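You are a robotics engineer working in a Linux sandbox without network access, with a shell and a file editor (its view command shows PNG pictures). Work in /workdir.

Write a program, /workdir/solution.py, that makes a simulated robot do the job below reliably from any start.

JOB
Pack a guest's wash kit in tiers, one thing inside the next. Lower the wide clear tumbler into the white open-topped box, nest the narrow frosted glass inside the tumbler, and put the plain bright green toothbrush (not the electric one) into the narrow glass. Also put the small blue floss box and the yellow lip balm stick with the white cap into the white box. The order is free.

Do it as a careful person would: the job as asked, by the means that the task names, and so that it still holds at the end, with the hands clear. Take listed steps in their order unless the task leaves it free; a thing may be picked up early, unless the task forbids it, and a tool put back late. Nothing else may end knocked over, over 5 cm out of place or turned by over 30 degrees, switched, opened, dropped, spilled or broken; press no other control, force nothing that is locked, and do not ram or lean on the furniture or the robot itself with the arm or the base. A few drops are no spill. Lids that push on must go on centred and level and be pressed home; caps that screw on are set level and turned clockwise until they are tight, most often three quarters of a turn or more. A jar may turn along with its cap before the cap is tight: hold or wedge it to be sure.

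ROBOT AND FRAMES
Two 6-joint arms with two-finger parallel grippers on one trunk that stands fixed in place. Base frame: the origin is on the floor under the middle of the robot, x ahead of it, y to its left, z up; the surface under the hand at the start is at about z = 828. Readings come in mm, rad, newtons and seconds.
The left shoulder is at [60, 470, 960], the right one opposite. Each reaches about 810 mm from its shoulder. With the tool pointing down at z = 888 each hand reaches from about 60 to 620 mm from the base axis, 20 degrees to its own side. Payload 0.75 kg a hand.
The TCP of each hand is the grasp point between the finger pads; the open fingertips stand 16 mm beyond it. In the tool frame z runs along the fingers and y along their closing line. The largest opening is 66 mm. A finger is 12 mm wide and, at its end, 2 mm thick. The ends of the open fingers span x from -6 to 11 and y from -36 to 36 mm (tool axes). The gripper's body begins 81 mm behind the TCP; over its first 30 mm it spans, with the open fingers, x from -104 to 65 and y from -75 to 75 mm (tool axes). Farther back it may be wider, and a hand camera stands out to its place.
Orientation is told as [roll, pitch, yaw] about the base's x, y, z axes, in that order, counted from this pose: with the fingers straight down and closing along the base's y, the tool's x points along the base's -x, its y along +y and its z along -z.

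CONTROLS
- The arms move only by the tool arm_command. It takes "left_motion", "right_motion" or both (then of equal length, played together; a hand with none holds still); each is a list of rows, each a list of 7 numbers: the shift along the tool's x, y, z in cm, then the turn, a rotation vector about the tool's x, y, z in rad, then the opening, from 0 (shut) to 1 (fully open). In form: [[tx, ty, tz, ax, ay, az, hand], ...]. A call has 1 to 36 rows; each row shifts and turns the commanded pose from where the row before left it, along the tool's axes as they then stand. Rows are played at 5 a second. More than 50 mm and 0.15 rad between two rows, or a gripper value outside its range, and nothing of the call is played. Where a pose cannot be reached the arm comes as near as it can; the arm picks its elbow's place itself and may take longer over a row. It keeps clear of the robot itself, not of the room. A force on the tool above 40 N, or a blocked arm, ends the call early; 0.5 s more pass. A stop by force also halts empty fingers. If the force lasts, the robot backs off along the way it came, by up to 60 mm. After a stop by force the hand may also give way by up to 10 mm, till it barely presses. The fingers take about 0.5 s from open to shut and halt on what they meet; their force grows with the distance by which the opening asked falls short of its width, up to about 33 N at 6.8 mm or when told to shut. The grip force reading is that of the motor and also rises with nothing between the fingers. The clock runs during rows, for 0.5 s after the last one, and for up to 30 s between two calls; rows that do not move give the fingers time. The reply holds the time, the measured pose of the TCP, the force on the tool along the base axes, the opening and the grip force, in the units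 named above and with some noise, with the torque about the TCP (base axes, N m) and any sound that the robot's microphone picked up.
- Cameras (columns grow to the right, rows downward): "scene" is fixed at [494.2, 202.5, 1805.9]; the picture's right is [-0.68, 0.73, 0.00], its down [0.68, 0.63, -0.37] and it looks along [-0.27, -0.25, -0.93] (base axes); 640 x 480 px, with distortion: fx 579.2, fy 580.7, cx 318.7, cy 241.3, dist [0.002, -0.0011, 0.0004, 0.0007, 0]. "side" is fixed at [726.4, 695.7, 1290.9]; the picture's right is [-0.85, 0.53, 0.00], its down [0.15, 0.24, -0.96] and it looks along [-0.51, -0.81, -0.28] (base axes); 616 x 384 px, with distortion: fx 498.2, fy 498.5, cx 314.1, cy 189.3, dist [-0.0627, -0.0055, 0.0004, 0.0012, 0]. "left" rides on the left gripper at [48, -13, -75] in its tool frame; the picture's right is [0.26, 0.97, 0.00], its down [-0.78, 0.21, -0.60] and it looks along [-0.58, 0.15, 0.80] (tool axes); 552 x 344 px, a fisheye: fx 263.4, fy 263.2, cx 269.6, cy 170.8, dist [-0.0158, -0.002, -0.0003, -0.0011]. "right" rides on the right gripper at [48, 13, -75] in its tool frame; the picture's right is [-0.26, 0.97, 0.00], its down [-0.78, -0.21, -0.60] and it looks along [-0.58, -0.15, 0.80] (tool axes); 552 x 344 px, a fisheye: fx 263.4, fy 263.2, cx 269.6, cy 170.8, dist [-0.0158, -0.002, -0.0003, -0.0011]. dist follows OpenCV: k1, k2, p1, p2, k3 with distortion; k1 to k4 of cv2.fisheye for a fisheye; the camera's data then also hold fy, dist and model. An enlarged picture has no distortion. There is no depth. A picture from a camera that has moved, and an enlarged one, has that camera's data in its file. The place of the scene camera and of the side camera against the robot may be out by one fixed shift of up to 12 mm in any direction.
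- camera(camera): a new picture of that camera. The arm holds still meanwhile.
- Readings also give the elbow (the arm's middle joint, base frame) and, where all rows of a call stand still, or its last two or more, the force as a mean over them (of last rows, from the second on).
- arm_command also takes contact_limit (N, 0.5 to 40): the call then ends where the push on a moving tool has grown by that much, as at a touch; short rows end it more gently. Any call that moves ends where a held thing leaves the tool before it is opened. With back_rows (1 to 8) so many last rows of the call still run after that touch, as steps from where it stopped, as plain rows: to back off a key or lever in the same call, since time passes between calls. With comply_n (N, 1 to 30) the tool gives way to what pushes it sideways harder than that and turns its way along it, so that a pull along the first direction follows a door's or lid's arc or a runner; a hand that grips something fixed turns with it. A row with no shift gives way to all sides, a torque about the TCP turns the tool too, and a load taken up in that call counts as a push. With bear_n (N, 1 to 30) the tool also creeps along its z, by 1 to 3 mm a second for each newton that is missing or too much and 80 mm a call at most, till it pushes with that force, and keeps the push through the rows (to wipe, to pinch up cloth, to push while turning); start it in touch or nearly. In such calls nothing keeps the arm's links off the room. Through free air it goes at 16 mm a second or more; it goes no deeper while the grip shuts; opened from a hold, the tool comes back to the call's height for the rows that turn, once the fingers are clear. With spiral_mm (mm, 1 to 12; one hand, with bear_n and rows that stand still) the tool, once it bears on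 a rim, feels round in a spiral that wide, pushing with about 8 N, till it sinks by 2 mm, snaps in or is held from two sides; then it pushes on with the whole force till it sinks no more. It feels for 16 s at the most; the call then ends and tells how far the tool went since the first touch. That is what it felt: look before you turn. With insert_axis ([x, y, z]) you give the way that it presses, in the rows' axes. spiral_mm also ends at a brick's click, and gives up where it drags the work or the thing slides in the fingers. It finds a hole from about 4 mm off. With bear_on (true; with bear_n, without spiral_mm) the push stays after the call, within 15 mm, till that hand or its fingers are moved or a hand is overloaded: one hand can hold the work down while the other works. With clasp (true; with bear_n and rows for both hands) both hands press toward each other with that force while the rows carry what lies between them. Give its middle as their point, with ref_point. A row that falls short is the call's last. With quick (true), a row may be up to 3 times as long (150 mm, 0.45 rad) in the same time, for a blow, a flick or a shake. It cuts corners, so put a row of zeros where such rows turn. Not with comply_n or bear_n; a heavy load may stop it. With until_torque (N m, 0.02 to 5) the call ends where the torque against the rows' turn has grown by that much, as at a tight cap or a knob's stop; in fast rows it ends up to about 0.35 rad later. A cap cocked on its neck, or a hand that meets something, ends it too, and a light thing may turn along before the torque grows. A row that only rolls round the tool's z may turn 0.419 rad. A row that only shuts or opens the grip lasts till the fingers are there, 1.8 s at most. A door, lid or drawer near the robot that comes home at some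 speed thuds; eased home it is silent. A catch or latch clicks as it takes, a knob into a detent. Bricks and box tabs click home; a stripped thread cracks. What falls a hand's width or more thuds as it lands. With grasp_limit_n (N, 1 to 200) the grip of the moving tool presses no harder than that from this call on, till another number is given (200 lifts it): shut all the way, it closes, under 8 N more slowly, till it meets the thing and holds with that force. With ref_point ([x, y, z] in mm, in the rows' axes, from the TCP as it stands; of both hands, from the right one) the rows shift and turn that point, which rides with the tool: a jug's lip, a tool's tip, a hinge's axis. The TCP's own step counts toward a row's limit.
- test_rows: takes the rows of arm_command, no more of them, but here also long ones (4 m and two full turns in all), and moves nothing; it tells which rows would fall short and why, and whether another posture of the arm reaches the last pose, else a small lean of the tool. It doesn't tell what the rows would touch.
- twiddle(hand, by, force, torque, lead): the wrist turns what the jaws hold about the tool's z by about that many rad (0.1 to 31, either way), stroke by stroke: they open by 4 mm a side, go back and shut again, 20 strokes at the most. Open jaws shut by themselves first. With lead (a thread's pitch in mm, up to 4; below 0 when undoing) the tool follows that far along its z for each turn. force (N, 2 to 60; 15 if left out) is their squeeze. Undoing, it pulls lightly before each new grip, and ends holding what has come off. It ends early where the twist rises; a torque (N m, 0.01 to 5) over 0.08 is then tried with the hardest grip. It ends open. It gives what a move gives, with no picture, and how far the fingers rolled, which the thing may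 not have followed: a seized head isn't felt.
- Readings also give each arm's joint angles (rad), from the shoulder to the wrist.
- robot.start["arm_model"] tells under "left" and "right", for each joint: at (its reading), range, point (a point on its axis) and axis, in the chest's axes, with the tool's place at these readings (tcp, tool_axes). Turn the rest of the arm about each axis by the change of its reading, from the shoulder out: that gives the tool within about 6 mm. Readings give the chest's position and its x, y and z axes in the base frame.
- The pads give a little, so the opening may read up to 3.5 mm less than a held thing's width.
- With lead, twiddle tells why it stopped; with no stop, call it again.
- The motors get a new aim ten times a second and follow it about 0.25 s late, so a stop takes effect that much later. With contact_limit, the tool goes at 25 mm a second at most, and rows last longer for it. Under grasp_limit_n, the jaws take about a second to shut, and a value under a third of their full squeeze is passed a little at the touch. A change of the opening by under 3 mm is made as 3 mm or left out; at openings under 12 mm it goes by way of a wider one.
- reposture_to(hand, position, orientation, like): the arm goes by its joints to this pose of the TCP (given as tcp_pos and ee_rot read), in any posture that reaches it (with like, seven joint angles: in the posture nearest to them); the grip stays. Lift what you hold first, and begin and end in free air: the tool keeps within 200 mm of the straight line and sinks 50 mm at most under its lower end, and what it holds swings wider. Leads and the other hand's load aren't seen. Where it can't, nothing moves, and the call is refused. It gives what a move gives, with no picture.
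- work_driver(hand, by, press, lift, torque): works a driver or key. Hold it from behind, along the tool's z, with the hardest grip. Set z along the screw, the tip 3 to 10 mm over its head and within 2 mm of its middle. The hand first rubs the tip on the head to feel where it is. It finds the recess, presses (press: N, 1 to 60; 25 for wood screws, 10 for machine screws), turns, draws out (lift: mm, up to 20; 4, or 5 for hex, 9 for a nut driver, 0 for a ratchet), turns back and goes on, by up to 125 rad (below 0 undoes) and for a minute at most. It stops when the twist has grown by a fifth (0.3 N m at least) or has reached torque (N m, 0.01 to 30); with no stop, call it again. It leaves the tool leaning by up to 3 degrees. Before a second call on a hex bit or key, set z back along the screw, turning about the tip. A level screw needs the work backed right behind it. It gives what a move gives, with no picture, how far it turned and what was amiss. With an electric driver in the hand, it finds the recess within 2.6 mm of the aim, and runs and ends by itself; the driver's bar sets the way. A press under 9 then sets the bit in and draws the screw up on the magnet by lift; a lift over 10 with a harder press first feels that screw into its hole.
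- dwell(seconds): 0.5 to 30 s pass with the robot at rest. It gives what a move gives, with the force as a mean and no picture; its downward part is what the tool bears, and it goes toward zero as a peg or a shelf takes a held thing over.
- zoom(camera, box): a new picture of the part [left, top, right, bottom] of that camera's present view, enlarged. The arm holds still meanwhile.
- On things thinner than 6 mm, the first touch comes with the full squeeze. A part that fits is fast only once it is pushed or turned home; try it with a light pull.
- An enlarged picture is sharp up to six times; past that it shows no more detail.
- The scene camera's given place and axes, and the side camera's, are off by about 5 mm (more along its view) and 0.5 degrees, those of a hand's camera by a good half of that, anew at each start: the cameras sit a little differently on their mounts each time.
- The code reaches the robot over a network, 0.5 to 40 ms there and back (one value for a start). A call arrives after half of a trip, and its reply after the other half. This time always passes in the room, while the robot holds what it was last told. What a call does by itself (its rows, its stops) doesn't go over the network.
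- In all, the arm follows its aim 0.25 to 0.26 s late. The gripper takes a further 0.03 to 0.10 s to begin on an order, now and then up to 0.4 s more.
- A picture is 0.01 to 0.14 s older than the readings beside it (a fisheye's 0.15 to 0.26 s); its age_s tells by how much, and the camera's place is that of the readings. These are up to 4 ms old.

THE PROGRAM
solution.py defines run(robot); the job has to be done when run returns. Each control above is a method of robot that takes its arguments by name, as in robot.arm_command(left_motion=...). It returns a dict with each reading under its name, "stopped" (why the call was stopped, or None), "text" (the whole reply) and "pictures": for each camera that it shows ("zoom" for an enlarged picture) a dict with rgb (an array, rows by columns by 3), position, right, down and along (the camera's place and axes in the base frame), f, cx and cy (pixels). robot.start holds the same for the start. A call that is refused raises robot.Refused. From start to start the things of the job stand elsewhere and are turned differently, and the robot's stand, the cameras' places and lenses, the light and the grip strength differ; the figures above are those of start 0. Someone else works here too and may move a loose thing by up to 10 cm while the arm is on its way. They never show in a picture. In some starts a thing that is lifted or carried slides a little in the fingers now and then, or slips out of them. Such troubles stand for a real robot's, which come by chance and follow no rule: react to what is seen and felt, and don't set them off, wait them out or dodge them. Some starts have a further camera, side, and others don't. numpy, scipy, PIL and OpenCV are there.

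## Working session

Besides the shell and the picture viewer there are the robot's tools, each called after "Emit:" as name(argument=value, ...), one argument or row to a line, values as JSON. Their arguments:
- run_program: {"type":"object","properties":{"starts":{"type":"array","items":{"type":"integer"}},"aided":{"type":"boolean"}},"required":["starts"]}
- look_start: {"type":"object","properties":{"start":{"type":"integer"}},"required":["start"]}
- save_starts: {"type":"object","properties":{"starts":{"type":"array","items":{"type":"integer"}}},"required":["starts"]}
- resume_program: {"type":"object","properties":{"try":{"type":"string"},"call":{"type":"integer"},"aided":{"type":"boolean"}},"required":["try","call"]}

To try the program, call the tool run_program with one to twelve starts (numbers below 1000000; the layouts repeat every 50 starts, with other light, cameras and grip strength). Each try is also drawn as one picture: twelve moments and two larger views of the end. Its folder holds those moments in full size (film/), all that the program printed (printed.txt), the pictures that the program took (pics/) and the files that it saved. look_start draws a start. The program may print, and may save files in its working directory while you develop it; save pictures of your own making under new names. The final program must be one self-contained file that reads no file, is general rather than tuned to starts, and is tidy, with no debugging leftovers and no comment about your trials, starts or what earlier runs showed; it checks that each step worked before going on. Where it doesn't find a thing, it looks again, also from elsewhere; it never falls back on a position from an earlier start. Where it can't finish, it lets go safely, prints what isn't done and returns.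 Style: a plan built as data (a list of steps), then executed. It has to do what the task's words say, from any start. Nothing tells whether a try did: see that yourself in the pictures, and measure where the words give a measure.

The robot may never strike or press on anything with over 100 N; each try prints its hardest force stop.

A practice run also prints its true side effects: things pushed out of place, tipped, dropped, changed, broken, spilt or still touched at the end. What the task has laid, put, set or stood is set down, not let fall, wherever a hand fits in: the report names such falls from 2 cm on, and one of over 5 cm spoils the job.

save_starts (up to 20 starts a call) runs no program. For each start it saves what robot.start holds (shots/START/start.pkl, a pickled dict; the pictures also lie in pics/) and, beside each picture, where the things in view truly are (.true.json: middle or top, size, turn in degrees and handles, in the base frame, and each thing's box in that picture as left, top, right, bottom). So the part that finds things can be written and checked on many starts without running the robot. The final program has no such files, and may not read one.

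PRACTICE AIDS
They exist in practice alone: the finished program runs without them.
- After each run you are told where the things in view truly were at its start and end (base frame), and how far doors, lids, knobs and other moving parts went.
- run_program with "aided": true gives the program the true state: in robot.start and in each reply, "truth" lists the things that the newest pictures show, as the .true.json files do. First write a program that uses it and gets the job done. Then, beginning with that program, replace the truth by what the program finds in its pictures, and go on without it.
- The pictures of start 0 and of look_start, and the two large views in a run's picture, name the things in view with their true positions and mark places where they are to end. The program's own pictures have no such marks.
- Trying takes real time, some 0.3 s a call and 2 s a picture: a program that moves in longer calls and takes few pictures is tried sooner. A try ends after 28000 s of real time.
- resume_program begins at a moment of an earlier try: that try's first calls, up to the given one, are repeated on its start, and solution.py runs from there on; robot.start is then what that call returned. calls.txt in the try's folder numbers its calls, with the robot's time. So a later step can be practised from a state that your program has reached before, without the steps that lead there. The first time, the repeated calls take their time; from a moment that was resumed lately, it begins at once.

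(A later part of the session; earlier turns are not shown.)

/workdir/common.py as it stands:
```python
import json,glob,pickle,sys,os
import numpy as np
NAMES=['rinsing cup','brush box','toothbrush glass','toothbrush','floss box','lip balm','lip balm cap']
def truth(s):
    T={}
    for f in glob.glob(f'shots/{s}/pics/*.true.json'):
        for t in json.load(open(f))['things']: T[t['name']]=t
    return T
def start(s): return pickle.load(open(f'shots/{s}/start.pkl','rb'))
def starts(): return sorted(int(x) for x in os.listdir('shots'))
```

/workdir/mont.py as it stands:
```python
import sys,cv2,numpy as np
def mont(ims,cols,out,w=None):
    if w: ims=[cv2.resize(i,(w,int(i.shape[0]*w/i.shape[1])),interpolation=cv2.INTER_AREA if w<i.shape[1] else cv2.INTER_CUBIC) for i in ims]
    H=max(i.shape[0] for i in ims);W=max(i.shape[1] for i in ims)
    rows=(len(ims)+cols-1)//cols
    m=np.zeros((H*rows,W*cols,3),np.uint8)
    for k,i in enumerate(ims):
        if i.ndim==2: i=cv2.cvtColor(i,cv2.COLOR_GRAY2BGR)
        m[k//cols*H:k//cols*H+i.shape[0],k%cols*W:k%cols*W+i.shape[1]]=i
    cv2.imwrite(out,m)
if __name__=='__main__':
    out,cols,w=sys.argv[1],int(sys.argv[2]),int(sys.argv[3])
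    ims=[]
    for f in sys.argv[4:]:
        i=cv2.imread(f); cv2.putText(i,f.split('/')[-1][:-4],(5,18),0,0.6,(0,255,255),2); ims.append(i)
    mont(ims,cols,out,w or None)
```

Emit:
run_program(
  starts=[0,1,2,3,4,5,6,7,8,9,10,11],
  aided=true,
)

```text
start 0: the program ran to its end; ended at 38 s after 35 calls; force stops 0; side effects: none; picture: runs/007_start0/film.png
truly, at the start (base frame, mm): rinsing cup middle [306.0, 235.0, 874.0], turned -5.0 degrees; brush box middle [502.0, 63.0, 890.0], turned -3.0 degrees; toothbrush glass middle [581.0, -44.0, 881.0], turned 89.0 degrees; toothbrush middle [284.0, -20.0, 833.0], turned -90.0 degrees; floss box middle [364.0, 116.0, 853.0], turned -149.0 degrees; lip balm middle [330.0, -110.0, 856.0], turned -90.0 degrees; lip balm cap middle [330.0, -110.0, 881.0], turned -90.0 degrees; soap dispenser pump middle [638.0, 270.0, 988.0], slid to -0.0 (shut 0.0, open 14.0); cleaning sponge middle [550.0, 240.0, 843.0]; ultraviolet box start button middle [513.0, 390.0, 861.0], slid to -0.0 (shut 0.0, open 3.0); soap dispenser middle [650.0, 270.0, 895.0], turned -90.0 degrees
truly, at the end (base frame, mm): rinsing cup middle [306.0, 235.0, 874.0], turned -5.0 degrees; brush box middle [502.0, 63.0, 890.0], turned -3.0 degrees; toothbrush glass middle [581.0, -44.0, 881.0], turned 89.0 degrees; toothbrush middle [284.0, -20.0, 833.0], turned -90.0 degrees; floss box middle [364.0, 116.0, 853.0], turned -149.0 degrees; lip balm middle [330.0, -110.0, 856.0], turned -90.0 degrees; ultraviolet box start button middle [513.0, 390.0, 861.0], slid to -0.0 (shut 0.0, open 3.0); ultraviolet box lid middle [584.0, 470.0, 885.0], turned to -0.0 degrees (shut 0.0, open 100.0); ultraviolet box middle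 [566.0, 470.0, 853.0], turned -90.0 degrees; basin tap lever middle [675.0, -575.0, 1027.0], turned to -0.0 degrees (shut 0.0, open 26.0); soap dispenser pump middle [638.0, 270.0, 988.0], slid to -0.0 (shut 0.0, open 14.0); lip balm cap middle [330.0, -110.0, 881.0], turned -90.0 degrees
truly, parts that move: soap dispenser pump slides from 0 (shut) to 14 (open) mm: -0 at the start, -0 to -0 on the way, -0 at the end; ultraviolet box start button slides from 0 (shut) to 3 (open) mm: -0 at the start, -0 to -0 on the way, -0 at the end; basin tap lever turns from 0 (shut) to 26 (open) degrees: -0 at the start, -0 to -0 on the way, -0 at the end; ultraviolet box lid turns from 0 (shut) to 100 (open) degrees: -0 at the start, -0 to -0 on the way, -0 at the end; battery tester test button slides from 0 (shut) to 3 (open) mm: -0 at the start, -0 to -0 on the way, -0 at the end

start 1: the program ran to its end; ended at 37 s after 35 calls; force stops 0; side effects: none; picture: runs/007_start1/film.png
truly, at the start (base frame, mm): rinsing cup middle [491.0, 191.0, 874.0], turned -144.0 degrees; brush box middle [444.0, 19.0, 890.0], turned -171.0 degrees; toothbrush glass middle [541.0, -140.0, 881.0], turned 34.0 degrees; toothbrush middle [334.0, -70.0, 833.0], turned -90.0 degrees; floss box middle [324.0, 104.0, 853.0], turned 10.0 degrees; lip balm middle [380.0, -160.0, 856.0], turned -90.0 degrees; lip balm cap middle [380.0, -160.0, 881.0], turned -90.0 degrees
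truly, at the end (base frame, mm): rinsing cup middle [491.0, 191.0, 874.0], turned -144.0 degrees; brush box middle [444.0, 19.0, 890.0], turned -171.0 degrees; toothbrush glass middle [541.0, -140.0, 881.0], turned 34.0 degrees; toothbrush middle [334.0, -70.0, 833.0], turned -90.0 degrees; floss box middle [324.0, 104.0, 853.0], turned 10.0 degrees; lip balm middle [380.0, -160.0, 856.0], turned -90.0 degrees; ultraviolet box start button middle [563.0, 340.0, 861.0], slid to -0.0 (shut 0.0, open 3.0); lip balm cap middle [380.0, -160.0, 881.0], turned -90.0 degrees; ultraviolet box lid middle [634.0, 420.0, 885.0], turned to -0.0 degrees (shut 0.0, open 100.0); ultraviolet box middle [616.0, 420.0, 853.0], turned -90.0 degrees
truly, parts that move: ultraviolet box lid turns from 0 (shut) to 100 (open) degrees: -0 at the start, -0 to -0 on the way, -0 at the end; soap dispenser pump slides from 0 (shut) to 14 (open) mm: -0 at the start, -0 to -0 on the way, -0 at the end; ultraviolet box start button slides from 0 (shut) to 3 (open) mm: -0 at the start, -0 to -0 on the way, -0 at the end; top vanity drawer slides from 0 (shut) to 350 (open) mm: 0 at the start, 0 to 0 on the way, 0 at the end

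start 2: the program ran to its end; ended at 36 s after 35 calls; force stops 0; side effects: none; picture: runs/007_start2/film.png
truly, at the start (base frame, mm): rinsing cup middle [484.0, 103.0, 874.0], turned -48.0 degrees; brush box middle [472.0, -55.0, 890.0], turned 49.0 degrees; toothbrush glass middle [547.0, -195.0, 881.0], turned 126.0 degrees; toothbrush middle [334.0, -170.0, 833.0], turned -90.0 degrees; floss box middle [294.0, 94.0, 853.0], turned 154.0 degrees; lip balm middle [380.0, -260.0, 856.0], turned -90.0 degrees; lip balm cap middle [380.0, -260.0, 881.0], turned -90.0 degrees; ultraviolet box start button middle [563.0, 240.0, 861.0], slid to -0.0 (shut 0.0, open 3.0); cleaning sponge middle [600.0, 90.0, 843.0]; soap dispenser pump middle [688.0, 120.0, 988.0], slid to -0.0 (shut 0.0, open 14.0)
truly, at the end (base frame, mm): rinsing cup middle [484.0, 103.0, 874.0], turned -48.0 degrees; brush box middle [472.0, -55.0, 890.0], turned 49.0 degrees; toothbrush glass middle [547.0, -195.0, 881.0], turned 126.0 degrees; toothbrush middle [334.0, -170.0, 833.0], turned -90.0 degrees; floss box middle [294.0, 94.0, 853.0], turned 154.0 degrees; lip balm middle [380.0, -260.0, 856.0], turned -90.0 degrees; lip balm cap middle [380.0, -260.0, 881.0], turned -90.0 degrees; rechargeable battery middle [580.0, 600.0, 853.0], turned -80.0 degrees; rechargeable battery middle [600.0, 635.0, 853.0], turned -80.0 degrees; ultraviolet box lid middle [634.0, 320.0, 885.0], turned to -0.0 degrees (shut 0.0, open 100.0); battery tester middle [630.0, 520.0, 848.0], turned -84.0 degrees
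truly, parts that move: ultraviolet box start button slides from 0 (shut) to 3 (open) mm: -0 at the start, -0 to -0 on the way, -0 at the end; soap dispenser pump slides from 0 (shut) to 14 (open) mm: -0 at the start, -0 to -0 on the way, -0 at the end; battery tester test button slides from 0 (shut) to 3 (open) mm: -0 at the start, -0 to -0 on the way, -0 at the end; ultraviolet box lid turns from 0 (shut) to 100 (open) degrees: -0 at the start, -0 to -0 on the way, -0 at the end

start 3: the program ran to its end; ended at 36 s after 35 calls; force stops 0; side effects: none; picture: runs/007_start3/film.png
truly, at the start (base frame, mm): rinsing cup middle [367.0, 171.0, 874.0], turned -68.0 degrees; brush box middle [508.0, 31.0, 890.0], turned 160.0 degrees; toothbrush glass middle [462.0, -151.0, 881.0], turned 166.0 degrees; toothbrush middle [334.0, -70.0, 833.0], turned -90.0 degrees; floss box middle [370.0, 87.0, 853.0], turned 3.0 degrees; lip balm middle [380.0, -160.0, 856.0], turned -90.0 degrees; lip balm cap middle [380.0, -160.0, 881.0], turned -90.0 degrees; cleaning sponge middle [600.0, 190.0, 843.0]
truly, at the end (base frame, mm): rinsing cup middle [367.0, 171.0, 874.0], turned -68.0 degrees; brush box middle [508.0, 31.0, 890.0], turned 160.0 degrees; toothbrush glass middle [462.0, -151.0, 881.0], turned 166.0 degrees; toothbrush middle [334.0, -70.0, 833.0], turned -90.0 degrees; floss box middle [370.0, 87.0, 853.0], turned 3.0 degrees; lip balm middle [380.0, -160.0, 856.0], turned -90.0 degrees; ultraviolet box start button middle [563.0, 340.0, 861.0], slid to -0.0 (shut 0.0, open 3.0); lip balm cap middle [380.0, -160.0, 881.0], turned -90.0 degrees; ultraviolet box lid middle [634.0, 420.0, 885.0], turned to -0.0 degrees (shut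 0.0, open 100.0); ultraviolet box middle [616.0, 420.0, 853.0], turned -90.0 degrees
truly, parts that move: ultraviolet box start button slides from 0 (shut) to 3 (open) mm: -0 at the start, -0 to -0 on the way, -0 at the end; ultraviolet box lid turns from 0 (shut) to 100 (open) degrees: -0 at the start, -0 to -0 on the way, -0 at the end; soap dispenser pump slides from 0 (shut) to 14 (open) mm: -0 at the start, -0 to -0 on the way, -0 at the end; battery tester test button slides from 0 (shut) to 3 (open) mm: -0 at the start, -0 to -0 on the way, -0 at the end

start 4: the program ran to its end; ended at 36 s after 35 calls; force stops 0; side effects: none; picture: runs/007_start4/film.png
truly, at the start (base frame, mm): rinsing cup middle [330.0, 58.0, 874.0], turned 25.0 degrees; brush box middle [517.0, -13.0, 890.0], turned -130.0 degrees; toothbrush glass middle [417.0, -289.0, 881.0], turned 118.0 degrees; toothbrush middle [284.0, -120.0, 833.0], turned -90.0 degrees; floss box middle [286.0, -27.0, 853.0], turned 142.0 degrees; lip balm middle [330.0, -210.0, 856.0], turned -90.0 degrees; lip balm cap middle [330.0, -210.0, 881.0], turned -90.0 degrees; ultraviolet box lid middle [584.0, 370.0, 885.0], turned to -0.0 degrees (shut 0.0, open 100.0); battery tester test button middle [546.0, 566.0, 851.0], slid to -0.0 (shut 0.0, open 3.0); ultraviolet box middle [566.0, 370.0, 853.0], turned -90.0 degrees; ultraviolet box start button middle [513.0, 290.0, 861.0], slid to -0.0 (shut 0.0, open 3.0); rechargeable battery middle [530.0, 650.0, 853.0], turned -80.0 degrees; battery tester middle [580.0, 570.0, 848.0], turned -84.0 degrees; rechargeable battery middle [550.0, 685.0, 853.0], turned -80.0 degrees; soap dispenser pump middle [638.0, 170.0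, 988.0], slid to -0.0 (shut 0.0, open 14.0)
truly, at the end (base frame, mm): rinsing cup middle [330.0, 58.0, 874.0], turned 25.0 degrees; brush box middle [517.0, -13.0, 890.0], turned -130.0 degrees; toothbrush glass middle [417.0, -289.0, 881.0], turned 118.0 degrees; toothbrush middle [284.0, -120.0, 833.0], turned -90.0 degrees; floss box middle [286.0, -27.0, 853.0], turned 142.0 degrees; lip balm middle [330.0, -210.0, 856.0], turned -90.0 degrees; lip balm cap middle [330.0, -210.0, 881.0], turned -90.0 degrees; battery tester test button middle [546.0, 566.0, 851.0], slid to -0.0 (shut 0.0, open 3.0); ultraviolet box lid middle [584.0, 370.0, 885.0], turned to -0.0 degrees (shut 0.0, open 100.0); ultraviolet box start button middle [513.0, 290.0, 861.0], slid to -0.0 (shut 0.0, open 3.0); rechargeable battery middle [530.0, 650.0, 853.0], turned -80.0 degrees; ultraviolet box middle [566.0, 370.0, 853.0], turned -90.0 degrees; battery tester middle [580.0, 570.0, 848.0], turned -84.0 degrees; rechargeable battery middle [550.0, 685.0, 853.0], turned -80.0 degrees; basin tap lever middle [675.0, -675.0, 1027.0], turned to -0.0 degrees (shut 0.0, open 26.0)
truly, parts that move: ultraviolet box lid turns from 0 (shut) to 100 (open) degrees: -0 at the start, -0 to -0 on the way, -0 at the end; battery tester test button slides from 0 (shut) to 3 (open) mm: -0 at the start, -0 to -0 on the way, -0 at the end; ultraviolet box start button slides from 0 (shut) to 3 (open) mm: -0 at the start, -0 to -0 on the way, -0 at the end; soap dispenser pump slides from 0 (shut) to 14 (open) mm: -0 at the start, -0 to -0 on the way, -0 at the end; basin tap lever turns from 0 (shut) to 26 (open) degrees: -0 at the start, -0 to -0 on the way, -0 at the end

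start 5: the program ran to its end; ended at 37 s after 35 calls; force stops 0; side effects: none; picture: runs/007_start5/film.png
truly, at the start (base frame, mm): rinsing cup middle [336.0, -18.0, 874.0], turned 70.0 degrees; brush box middle [553.0, 3.0, 890.0], turned -166.0 degrees; toothbrush glass middle [573.0, -166.0, 881.0], turned 110.0 degrees; toothbrush middle [334.0, -120.0, 833.0], turned -90.0 degrees; floss box middle [380.0, 163.0, 853.0], turned -132.0 degrees; lip balm middle [380.0, -210.0, 856.0], turned -90.0 degrees; lip balm cap middle [380.0, -210.0, 881.0], turned -90.0 degrees; cleaning sponge middle [600.0, 140.0, 843.0]; soap dispenser pump middle [688.0, 170.0, 988.0], slid to -0.0 (shut 0.0, open 14.0)
truly, at the end (base frame, mm): rinsing cup middle [336.0, -18.0, 874.0], turned 70.0 degrees; brush box middle [553.0, 3.0, 890.0], turned -166.0 degrees; toothbrush glass middle [573.0, -166.0, 881.0], turned 110.0 degrees; toothbrush middle [334.0, -120.0, 833.0], turned -90.0 degrees; floss box middle [380.0, 163.0, 853.0], turned -132.0 degrees; lip balm middle [380.0, -210.0, 856.0], turned -90.0 degrees; lip balm cap middle [380.0, -210.0, 881.0], turned -90.0 degrees; battery tester test button middle [596.0, 566.0, 851.0], slid to -0.0 (shut 0.0, open 3.0); ultraviolet box start button middle [563.0, 290.0, 861.0], slid to -0.0 (shut 0.0, open 3.0); rechargeable battery middle [580.0, 650.0, 853.0], turned -80.0 degrees; ultraviolet box lid middle [634.0, 370.0, 885.0], turned to -0.0 degrees (shut 0.0, open 100.0); ultraviolet box middle [616.0, 370.0, 853.0], turned -90.0 degrees
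truly, parts that move: soap dispenser pump slides from 0 (shut) to 14 (open) mm: -0 at the start, -0 to -0 on the way, -0 at the end; ultraviolet box start button slides from 0 (shut) to 3 (open) mm: -0 at the start, -0 to -0 on the way, -0 at the end; ultraviolet box lid turns from 0 (shut) to 100 (open) degrees: -0 at the start, -0 to -0 on the way, -0 at the end; battery tester test button slides from 0 (shut) to 3 (open) mm: -0 at the start, -0 to -0 on the way, -0 at the end

start 6: the program ran to its end; ended at 37 s after 35 calls; force stops 0; side effects: none; picture: runs/007_start6/film.png
truly, at the start (base frame, mm): rinsing cup middle [445.0, 155.0, 874.0], turned 76.0 degrees; brush box middle [613.0, -21.0, 890.0], turned 78.0 degrees; toothbrush glass middle [500.0, -253.0, 881.0], turned 10.0 degrees; toothbrush middle [384.0, -120.0, 833.0], turned -90.0 degrees; floss box middle [367.0, 129.0, 853.0], turned -78.0 degrees; lip balm middle [430.0, -210.0, 856.0], turned -90.0 degrees; lip balm cap middle [430.0, -210.0, 881.0], turned -90.0 degrees
truly, at the end (base frame, mm): rinsing cup middle [445.0, 155.0, 874.0], turned 76.0 degrees; brush box middle [613.0, -21.0, 890.0], turned 78.0 degrees; toothbrush glass middle [500.0, -253.0, 881.0], turned 10.0 degrees; toothbrush middle [384.0, -120.0, 833.0], turned -90.0 degrees; floss box middle [367.0, 129.0, 853.0], turned -78.0 degrees; lip balm middle [430.0, -210.0, 856.0], turned -90.0 degrees; lip balm cap middle [430.0, -210.0, 881.0], turned -90.0 degrees
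truly, parts that move: ultraviolet box start button slides from 0 (shut) to 3 (open) mm: -0 at the start, -0 to -0 on the way, -0 at the end; soap dispenser pump slides from 0 (shut) to 14 (open) mm: -0 at the start, -0 to -0 on the way, -0 at the end; ultraviolet box lid turns from 0 (shut) to 100 (open) degrees: -0 at the start, -0 to -0 on the way, -0 at the end; top vanity drawer slides from 0 (shut) to 350 (open) mm: 0 at the start, 0 to 0 on the way, 0 at the end

start 7: the program ran to its end; ended at 39 s after 35 calls; force stops 0; side effects: none; picture: runs/007_start7/film.png
truly, at the start (base frame, mm): rinsing cup middle [511.0, 195.0, 874.0], turned -46.0 degrees; brush box middle [621.0, 44.0, 890.0], turned -168.0 degrees; toothbrush glass middle [660.0, -146.0, 881.0], turned -141.0 degrees; toothbrush middle [384.0, -20.0, 833.0], turned -90.0 degrees; floss box middle [399.0, 42.0, 853.0], turned -21.0 degrees; lip balm middle [430.0, -110.0, 856.0], turned -90.0 degrees; lip balm cap middle [430.0, -110.0, 881.0], turned -90.0 degrees
truly, at the end (base frame, mm): rinsing cup middle [511.0, 195.0, 874.0], turned -46.0 degrees; brush box middle [621.0, 44.0, 890.0], turned -168.0 degrees; toothbrush glass middle [660.0, -146.0, 881.0], turned -141.0 degrees; toothbrush middle [384.0, -20.0, 833.0], turned -90.0 degrees; floss box middle [399.0, 42.0, 853.0], turned -21.0 degrees; lip balm middle [430.0, -110.0, 856.0], turned -90.0 degrees; ultraviolet box start button middle [613.0, 390.0, 861.0], slid to -0.0 (shut 0.0, open 3.0)
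truly, parts that move: ultraviolet box start button slides from 0 (shut) to 3 (open) mm: -0 at the start, -0 to -0 on the way, -0 at the end; soap dispenser pump slides from 0 (shut) to 14 (open) mm: -0 at the start, -0 to -0 on the way, -0 at the end; ultraviolet box lid turns from 0 (shut) to 100 (open) degrees: -0 at the start, -0 to -0 on the way, -0 at the end

start 8: the program ran to its end; ended at 38 s after 35 calls; force stops 0; side effects: none; picture: runs/007_start8/film.png
truly, at the start (base frame, mm): rinsing cup middle [390.0, -21.0, 874.0], turned -66.0 degrees; brush box middle [596.0, -60.0, 890.0], turned -94.0 degrees; toothbrush glass middle [486.0, -89.0, 881.0], turned -10.0 degrees; toothbrush middle [334.0, -120.0, 833.0], turned -90.0 degrees; floss box middle [329.0, 131.0, 853.0], turned 9.0 degrees; lip balm middle [380.0, -210.0, 856.0], turned -90.0 degrees; lip balm cap middle [380.0, -210.0, 881.0], turned -90.0 degrees; cleaning sponge middle [600.0, 140.0, 843.0]; soap dispenser pump middle [688.0, 170.0, 988.0], slid to -0.0 (shut 0.0, open 14.0); ultraviolet box start button middle [563.0, 290.0, 861.0], slid to -0.0 (shut 0.0, open 3.0)
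truly, at the end (base frame, mm): rinsing cup middle [390.0, -21.0, 874.0], turned -66.0 degrees; brush box middle [596.0, -60.0, 890.0], turned -94.0 degrees; toothbrush glass middle [486.0, -89.0, 881.0], turned -10.0 degrees; toothbrush middle [334.0, -120.0, 833.0], turned -90.0 degrees; floss box middle [329.0, 131.0, 853.0], turned 9.0 degrees; lip balm middle [380.0, -210.0, 856.0], turned -90.0 degrees; lip balm cap middle [380.0, -210.0, 881.0], turned -90.0 degrees; battery tester test button middle [596.0, 566.0, 851.0], slid to -0.0 (shut 0.0, open 3.0); ultraviolet box start button middle [563.0, 290.0, 861.0], slid to -0.0 (shut 0.0, open 3.0); rechargeable battery middle [580.0, 650.0, 853.0], turned -80.0 degrees; ultraviolet box lid middle [634.0, 370.0, 885.0], turned to -0.0 degrees (shut 0.0, open 100.0); ultraviolet box middle [616.0, 370.0, 853.0], turned -90.0 degrees
truly, parts that move: soap dispenser pump slides from 0 (shut) to 14 (open) mm: -0 at the start, -0 to -0 on the way, -0 at the end; ultraviolet box start button slides from 0 (shut) to 3 (open) mm: -0 at the start, -0 to -0 on the way, -0 at the end; ultraviolet box lid turns from 0 (shut) to 100 (open) degrees: -0 at the start, -0 to -0 on the way, -0 at the end; battery tester test button slides from 0 (shut) to 3 (open) mm: -0 at the start, -0 to -0 on the way, -0 at the end

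start 9: the program ran to its end; ended at 36 s after 35 calls; force stops 0; side effects: none; picture: runs/007_start9/film.png
truly, at the start (base frame, mm): rinsing cup middle [396.0, 232.0, 874.0], turned -17.0 degrees; brush box middle [540.0, 64.0, 890.0], turned 162.0 degrees; toothbrush glass middle [486.0, -181.0, 881.0], turned 138.0 degrees; toothbrush middle [334.0, -70.0, 833.0], turned -90.0 degrees; floss box middle [286.0, 144.0, 853.0], turned 98.0 degrees; lip balm middle [380.0, -160.0, 856.0], turned -90.0 degrees; lip balm cap middle [380.0, -160.0, 881.0], turned -90.0 degrees
truly, at the end (base frame, mm): rinsing cup middle [396.0, 232.0, 874.0], turned -17.0 degrees; brush box middle [540.0, 64.0, 890.0], turned 162.0 degrees; toothbrush glass middle [486.0, -181.0, 881.0], turned 138.0 degrees; toothbrush middle [334.0, -70.0, 833.0], turned -90.0 degrees; floss box middle [286.0, 144.0, 853.0], turned 98.0 degrees; lip balm middle [380.0, -160.0, 856.0], turned -90.0 degrees; ultraviolet box start button middle [563.0, 340.0, 861.0], slid to -0.0 (shut 0.0, open 3.0); lip balm cap middle [380.0, -160.0, 881.0], turned -90.0 degrees; ultraviolet box lid middle [634.0, 420.0, 885.0], turned to -0.0 degrees (shut 0.0, open 100.0); ultraviolet box middle [616.0, 420.0, 853.0], turned -90.0 degrees
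truly, parts that move: ultraviolet box start button slides from 0 (shut) to 3 (open) mm: -0 at the start, -0 to -0 on the way, -0 at the end; ultraviolet box lid turns from 0 (shut) to 100 (open) degrees: -0 at the start, -0 to -0 on the way, -0 at the end; soap dispenser pump slides from 0 (shut) to 14 (open) mm: -0 at the start, -0 to -0 on the way, -0 at the end

start 10: the program ran to its end; ended at 36 s after 35 calls; force stops 0; side effects: none; picture: runs/007_start10/film.png
truly, at the start (base frame, mm): rinsing cup middle [372.0, 43.0, 874.0], turned -81.0 degrees; brush box middle [569.0, -44.0, 890.0], turned -155.0 degrees; toothbrush glass middle [439.0, -171.0, 881.0], turned -41.0 degrees; toothbrush middle [334.0, -70.0, 833.0], turned -90.0 degrees; floss box middle [342.0, 146.0, 853.0], turned -91.0 degrees; lip balm middle [380.0, -160.0, 856.0], turned -90.0 degrees; lip balm cap middle [380.0, -160.0, 881.0], turned -90.0 degrees
truly, at the end (base frame, mm): rinsing cup middle [372.0, 43.0, 874.0], turned -81.0 degrees; brush box middle [569.0, -44.0, 890.0], turned -155.0 degrees; toothbrush glass middle [439.0, -171.0, 881.0], turned -41.0 degrees; toothbrush middle [334.0, -70.0, 833.0], turned -90.0 degrees; floss box middle [342.0, 146.0, 853.0], turned -91.0 degrees; lip balm middle [380.0, -160.0, 856.0], turned -90.0 degrees; ultraviolet box start button middle [563.0, 340.0, 861.0], slid to -0.0 (shut 0.0, open 3.0); lip balm cap middle [380.0, -160.0, 881.0], turned -90.0 degrees; ultraviolet box lid middle [634.0, 420.0, 885.0], turned to -0.0 degrees (shut 0.0, open 100.0); ultraviolet box middle [616.0, 420.0, 853.0], turned -90.0 degrees
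truly, parts that move: ultraviolet box start button slides from 0 (shut) to 3 (open) mm: -0 at the start, -0 to -0 on the way, -0 at the end; ultraviolet box lid turns from 0 (shut) to 100 (open) degrees: -0 at the start, -0 to -0 on the way, -0 at the end; battery tester test button slides from 0 (shut) to 3 (open) mm: -0 at the start, -0 to -0 on the way, -0 at the end; soap dispenser pump slides from 0 (shut) to 14 (open) mm: -0 at the start, -0 to -0 on the way, -0 at the end

start 11: the program ran to its end; ended at 36 s after 35 calls; force stops 0; side effects: none; picture: runs/007_start11/film.png
truly, at the start (base frame, mm): rinsing cup middle [539.0, 180.0, 874.0], turned 94.0 degrees; brush box middle [587.0, 48.0, 890.0], turned -2.0 degrees; toothbrush glass middle [515.0, -216.0, 881.0], turned -68.0 degrees; toothbrush middle [384.0, -20.0, 833.0], turned -90.0 degrees; floss box middle [468.0, 260.0, 853.0], turned -19.0 degrees; lip balm middle [430.0, -110.0, 856.0], turned -90.0 degrees; lip balm cap middle [430.0, -110.0, 881.0], turned -90.0 degrees
truly, at the end (base frame, mm): rinsing cup middle [539.0, 180.0, 874.0], turned 94.0 degrees; brush box middle [587.0, 48.0, 890.0], turned -2.0 degrees; toothbrush glass middle [515.0, -216.0, 881.0], turned -68.0 degrees; toothbrush middle [384.0, -20.0, 833.0], turned -90.0 degrees; floss box middle [468.0, 260.0, 853.0], turned -19.0 degrees; lip balm middle [430.0, -110.0, 856.0], turned -90.0 degrees; ultraviolet box start button middle [613.0, 390.0, 861.0], slid to -0.0 (shut 0.0, open 3.0)
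truly, parts that move: ultraviolet box start button slides from 0 (shut) to 3 (open) mm: -0 at the start, -0 to -0 on the way, -0 at the end; soap dispenser pump slides from 0 (shut) to 14 (open) mm: -0 at the start, -0 to -0 on the way, -0 at the end; ultraviolet box lid turns from 0 (shut) to 100 (open) degrees: -0 at the start, -0 to -0 on the way, -0 at the end; top vanity drawer slides from 0 (shut) to 350 (open) mm: 0 at the start, 0 to 0 on the way, 0 at the end
```

```bash
cd /workdir; ls runs/007_start0/pics | grep png | tr '\n' ' '; python3 mont.py v/a.png 3 640 $(for s in 0 2 4 5 7 8; do ls runs/007_start$s/pics/*_scene.png | tail -1; done)
```

```text
000_left.png 000_right.png 000_scene.png 000_side.png 003_scene.png 004_zoom.png 005_zoom.png 006_zoom.png 007_zoom.png 008_zoom.png 009_zoom.png 011_left.png 013_left.png 016_left.png 018_left.png 020_left.png 025_right.png 027_right.png 030_right.png 032_right.png 034_right.png 037_right.png 
```

View /workdir/v/a.png

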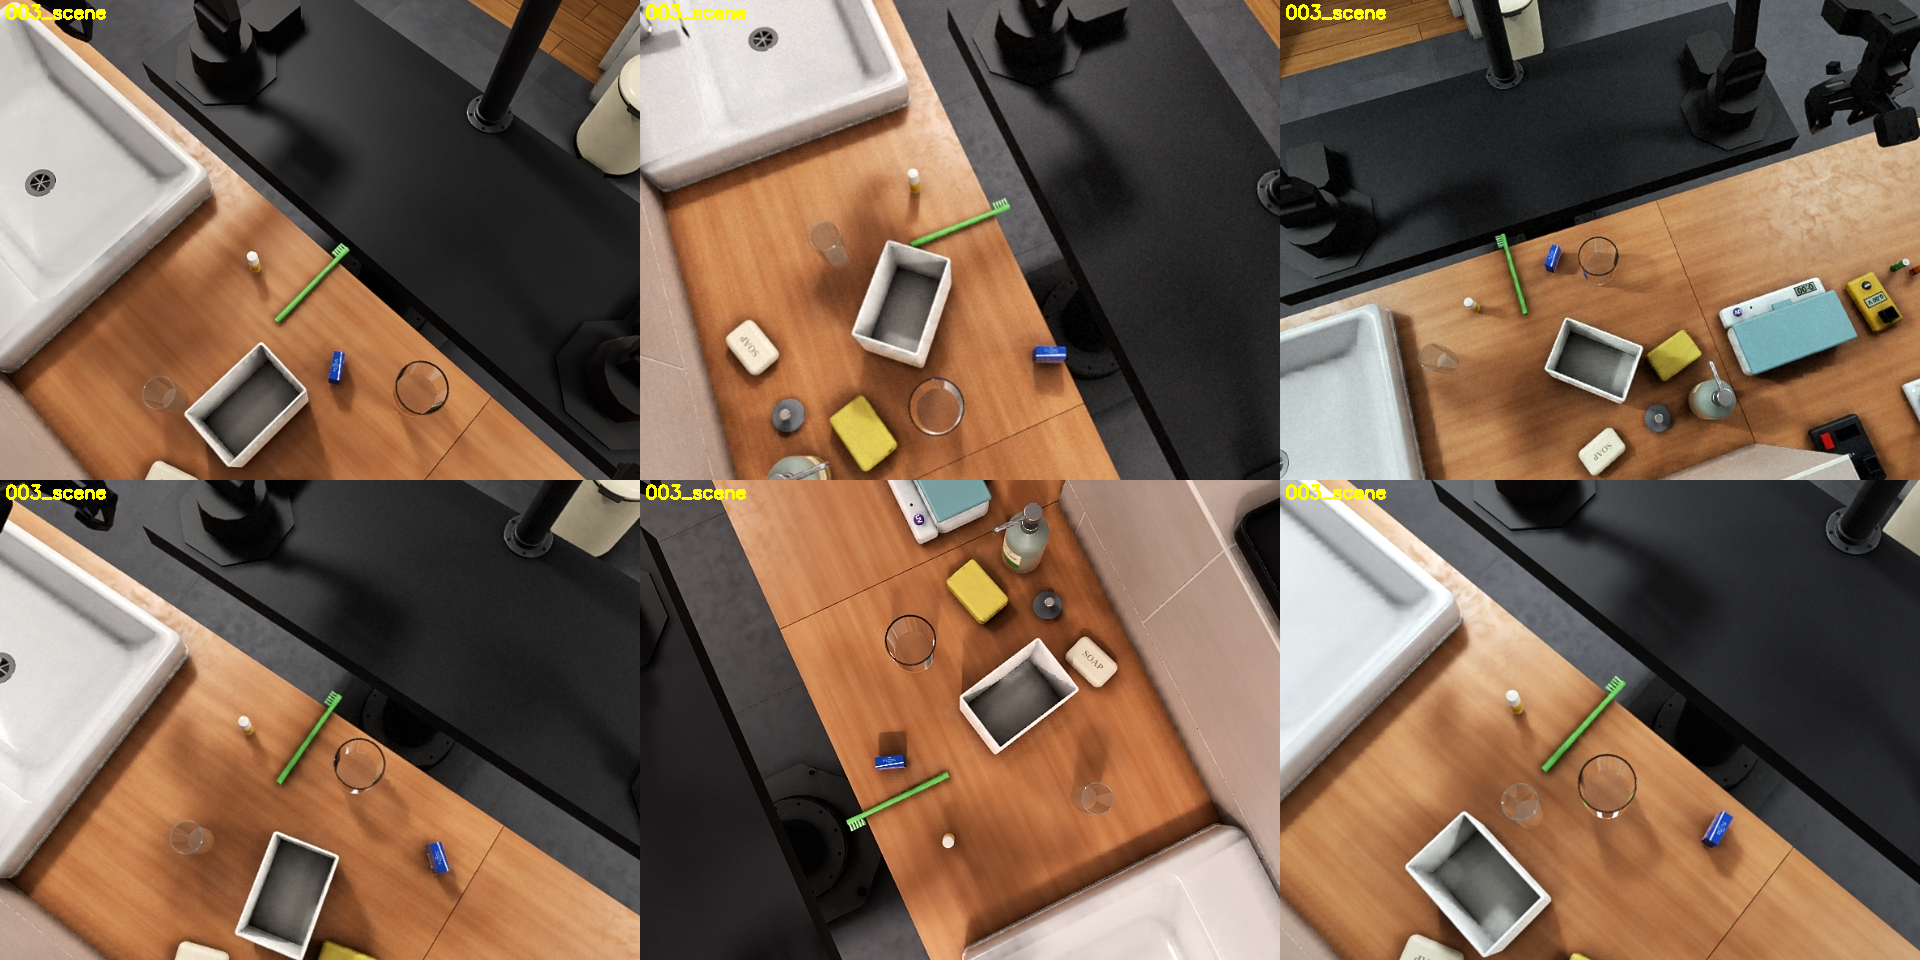

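```bash
cd /workdir; python3 mont.py v/a.png 6 320 $(for s in 1 3 6 9 10 11; do ls runs/007_start$s/pics/*_zoom.png; done); python3 mont.py v/b.png 4 480 $(ls runs/007_start3/pics/0[1-9]*_{left,right}.png) 
```

```text
(no output)
```

View /workdir/v/a.png

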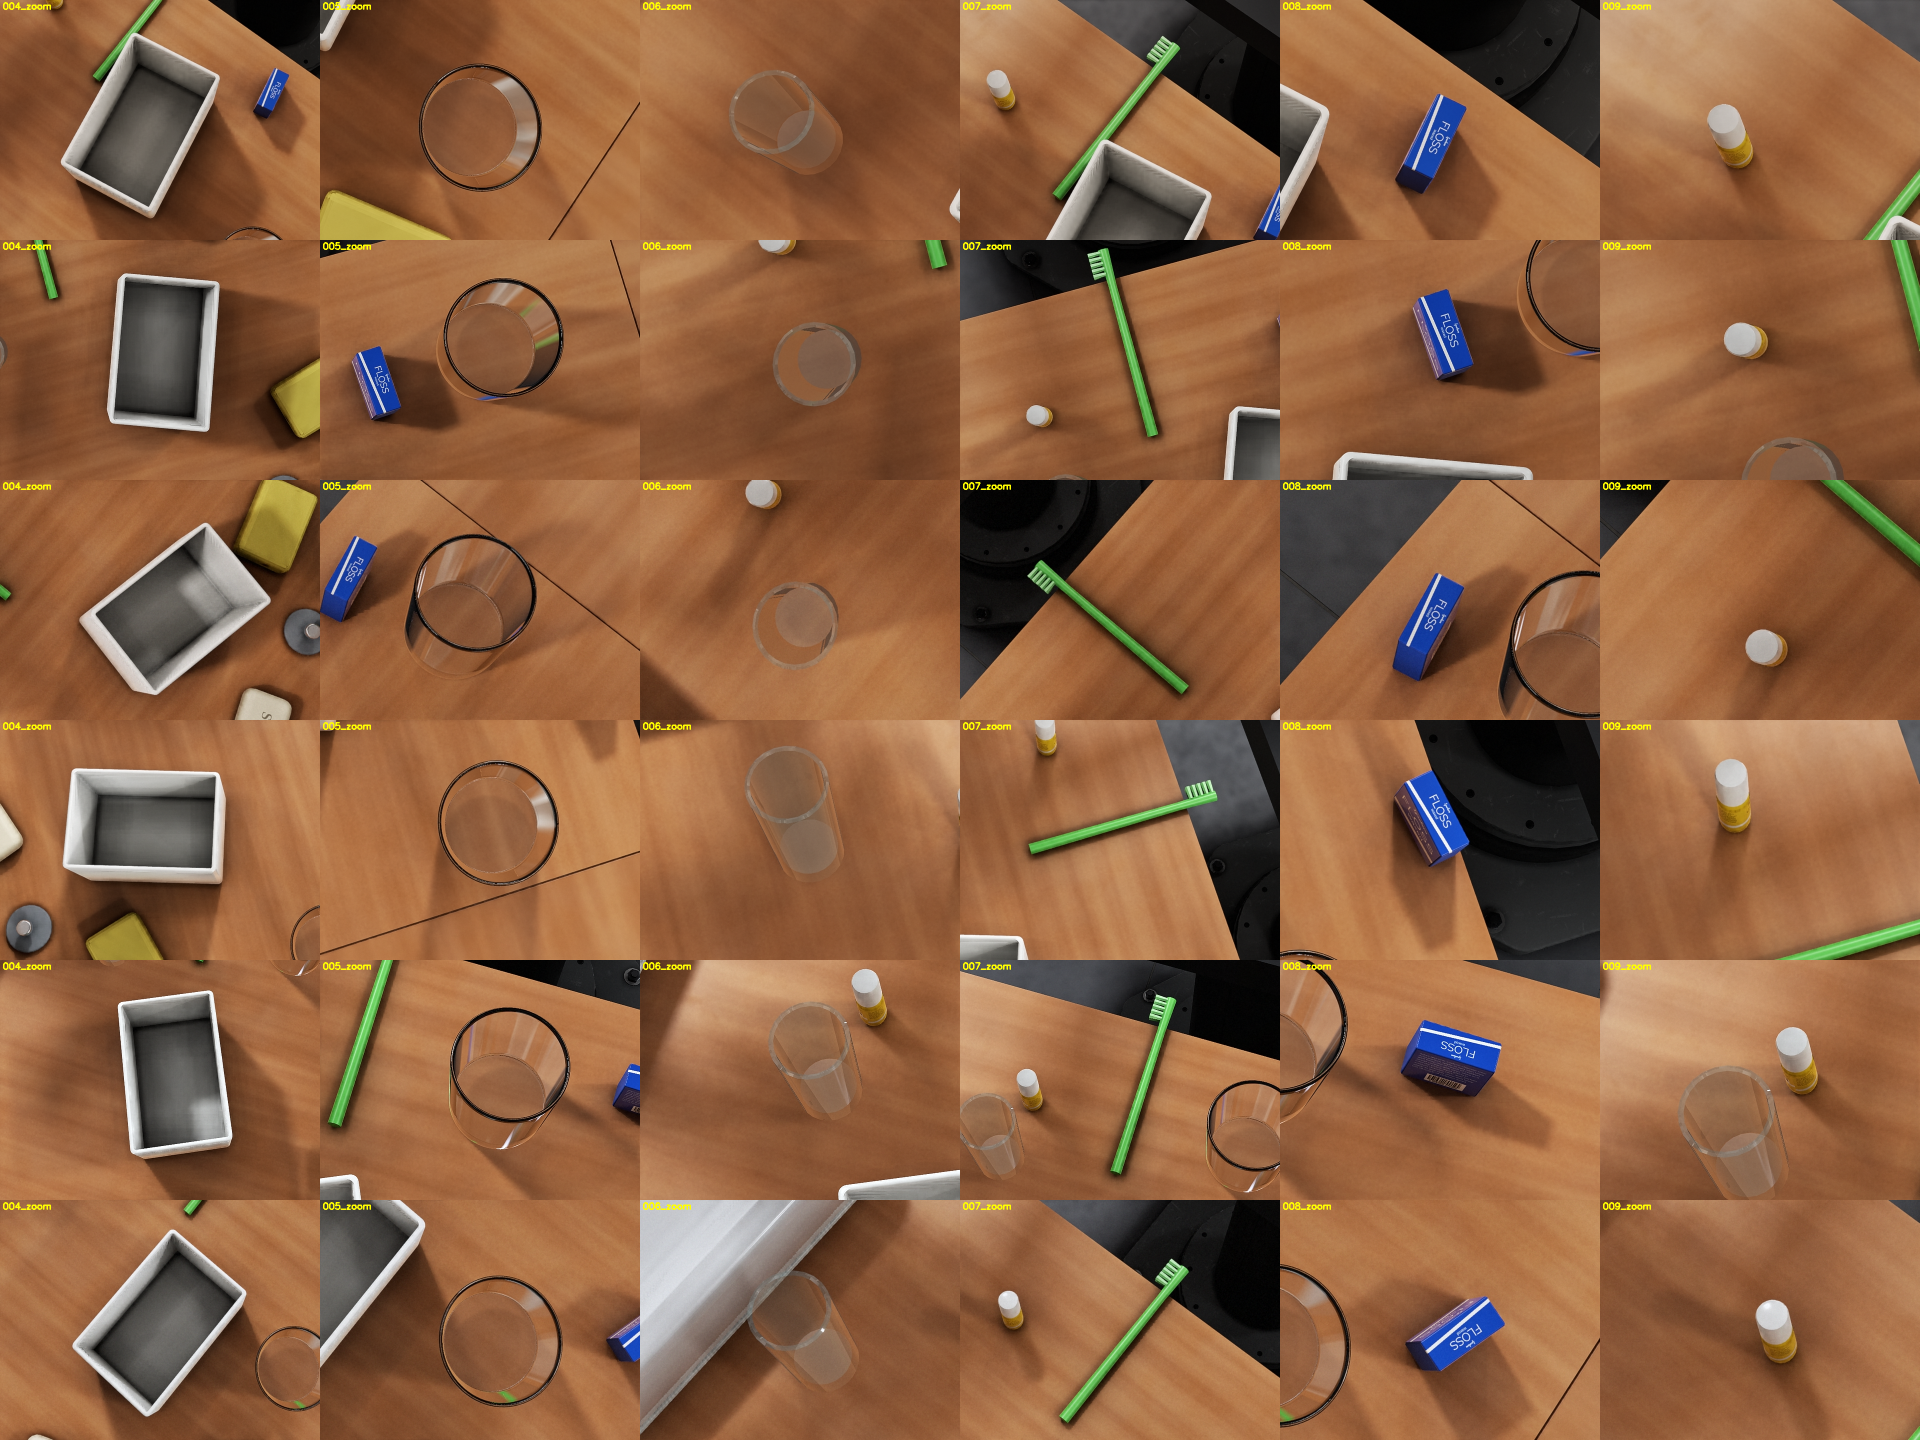

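View /workdir/v/b.png

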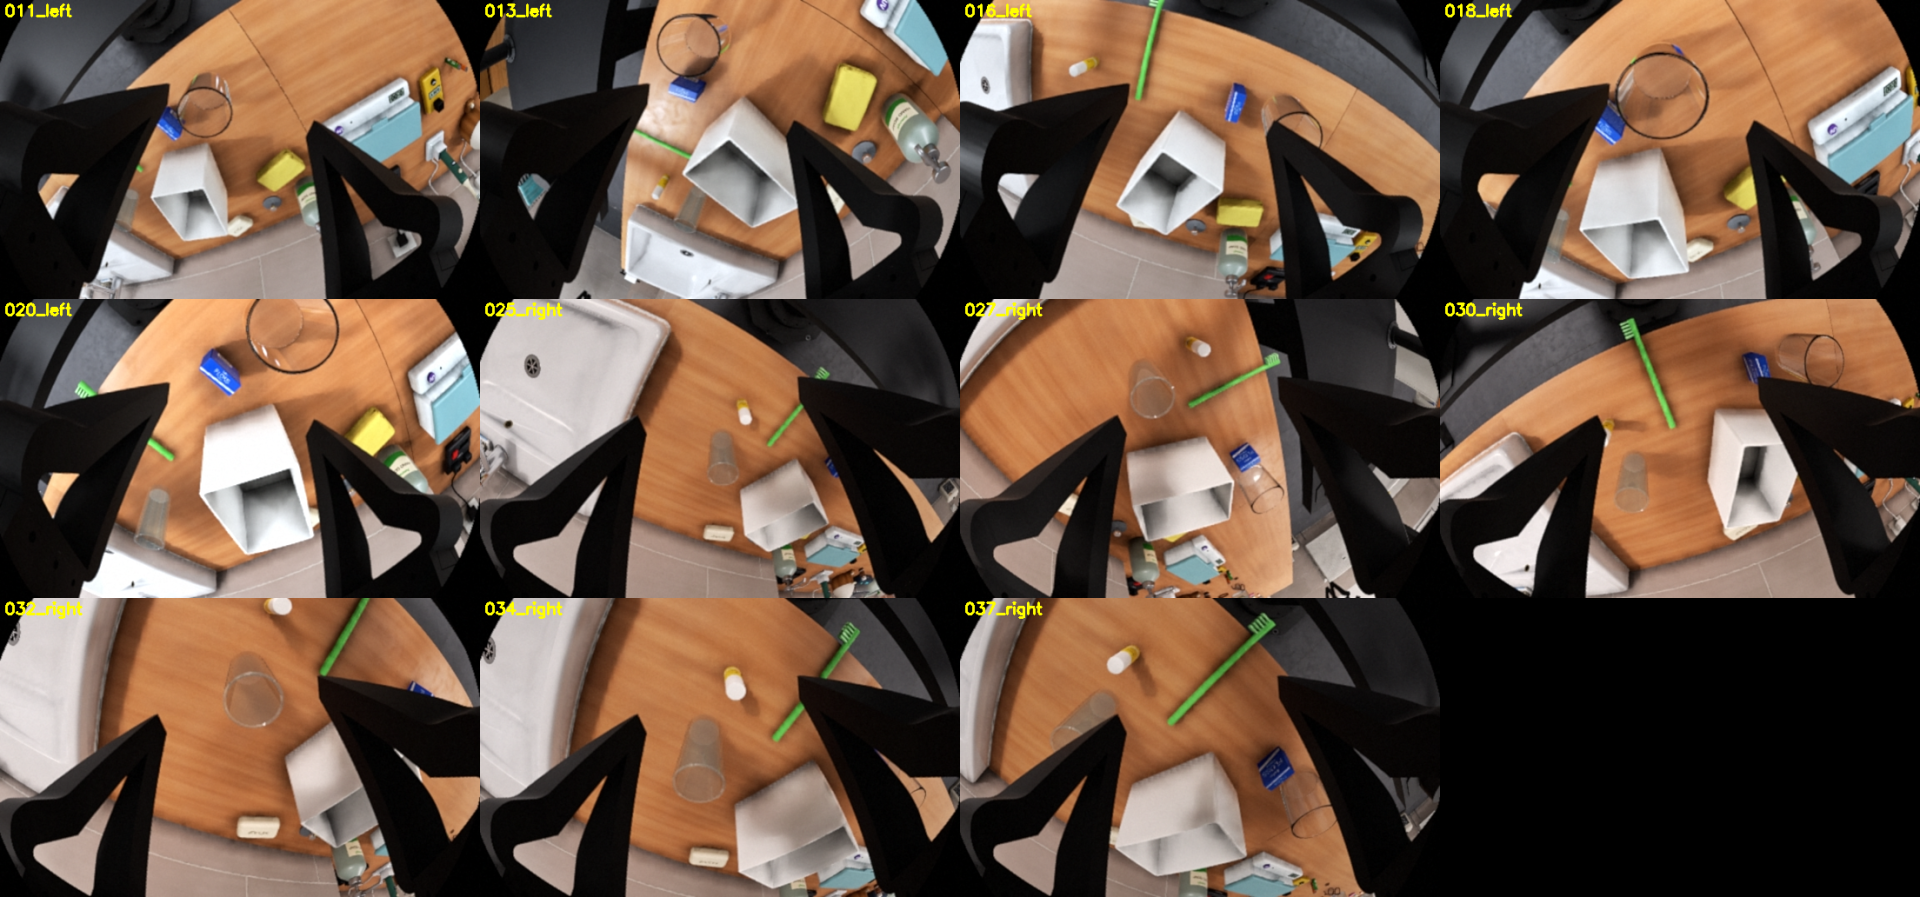

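```bash
cd /workdir; cat > t1.py <<'E'
from common import *
import cv2
np.set_printoptions(linewidth=200,suppress=True,precision=2)
rows={}
for s in starts():
    d=start(s)
    for c,p in d['pictures'].items():
        if c=='side': continue
        a=cv2.GaussianBlur(p['rgb'].astype(np.float32),(0,0),1).reshape(-1,3); r,g,b=a.T; mx=a.max(1)
        sat=(r-b)/(r+b+12); hue=(g-b)/(r-b+1e-3)
        w=(sat>.2)&(hue>.2)&(hue<.68)&(mx>60); W=(abs(sat)<.15)&(mx>150)
        gr=(g>1.3*r)&(g>1.3*b)&(g>60); bl=(b>1.8*r)&(b>1.5*g)&(b>50)
        f=lambda m: np.median(a[m],0) if m.sum()>10 else np.full(3,np.nan)
        wd=f(w); wh=f(W)
        rows.setdefault('scene' if c=='scene' else 'hand',[]).append([*wd,np.median(sat[w]),np.median(hue[w]),(wh[0]-wh[2])/(wh[0]+wh[2]),wh[1]/(wh[0]+wh[2])*2,*f(gr),*f(bl),np.percentile(mx,15)])
for k,v in rows.items():
    print(k,'wood rgb, sat, hue, white sat, white g, green rgb, blue rgb, dark'); print(np.nanpercentile(np.array(v),[0,10,50,90,100],axis=0))
E
python3 t1.py
cat > t2.py <<'E'
from common import *
import cv2
from mont import mont
ims=[]
for s,k in ((3,'003_scene'),(11,'003_scene'),(4,'003_scene'),(11,'006_zoom'),(3,'032_right'),(9,'006_zoom')):
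    a=cv2.imread(f'runs/007_start{s}/pics/{k}.png').astype(np.float32); a=cv2.GaussianBlur(a,(0,0),.7); b,g,r=a[...,0],a[...,1],a[...,2]
    sat=(r-b)/(r+b+12); ims.append(cv2.cvtColor(np.clip((sat-.1)*600,0,255).astype(np.uint8),cv2.COLOR_GRAY2BGR))
mont(ims,3,'v/a.png',640)
E
python3 t2.py
```

```text
scene wood rgb, sat, hue, white sat, white g, green rgb, blue rgb, dark
[[156.08 100.71  63.22   0.34   0.38  -0.04   0.96  70.46 125.22  59.09  28.95  46.34 122.31  22.06]
 [161.53 108.3   66.52   0.37   0.4   -0.01   0.99  82.93 136.86  63.88  37.44  59.95 141.14  24.6 ]
 [174.74 116.04  73.61   0.4    0.42   0.02   1.    96.25 152.46  73.38  48.4   72.07 162.59  32.05]
 [195.34 131.36  82.54   0.42   0.45   0.07   1.02 118.7  185.07  96.38  57.01  86.19 183.66  35.82]
 [211.85 146.5   92.36   0.44   0.47   0.12   1.02 140.1  205.42 115.88  70.29  94.47 199.55  38.61]]
hand wood rgb, sat, hue, white sat, white g, green rgb, blue rgb, dark
[[150.97  94.45  57.24   0.34   0.4   -0.01   0.96  40.87  63.08  33.81  17.27  30.8   77.64   5.73]
 [167.39 111.35  67.57   0.37   0.41   0.02   0.97  68.41 116.96  49.76  30.35  41.39 100.49   7.32]
 [187.27 124.35  76.73   0.4    0.44   0.07   0.99  95.88 155.47  70.06  44.97  65.97 145.62  10.23]
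 [207.26 142.2   89.87   0.42   0.46   0.1    1.   121.44 185.9   91.96  62.26  88.02 185.61  12.48]
 [243.92 175.64 113.65   0.45   0.5    0.12   1.04 166.38 241.5  130.76  72.01 103.59 208.81  15.89]]
```

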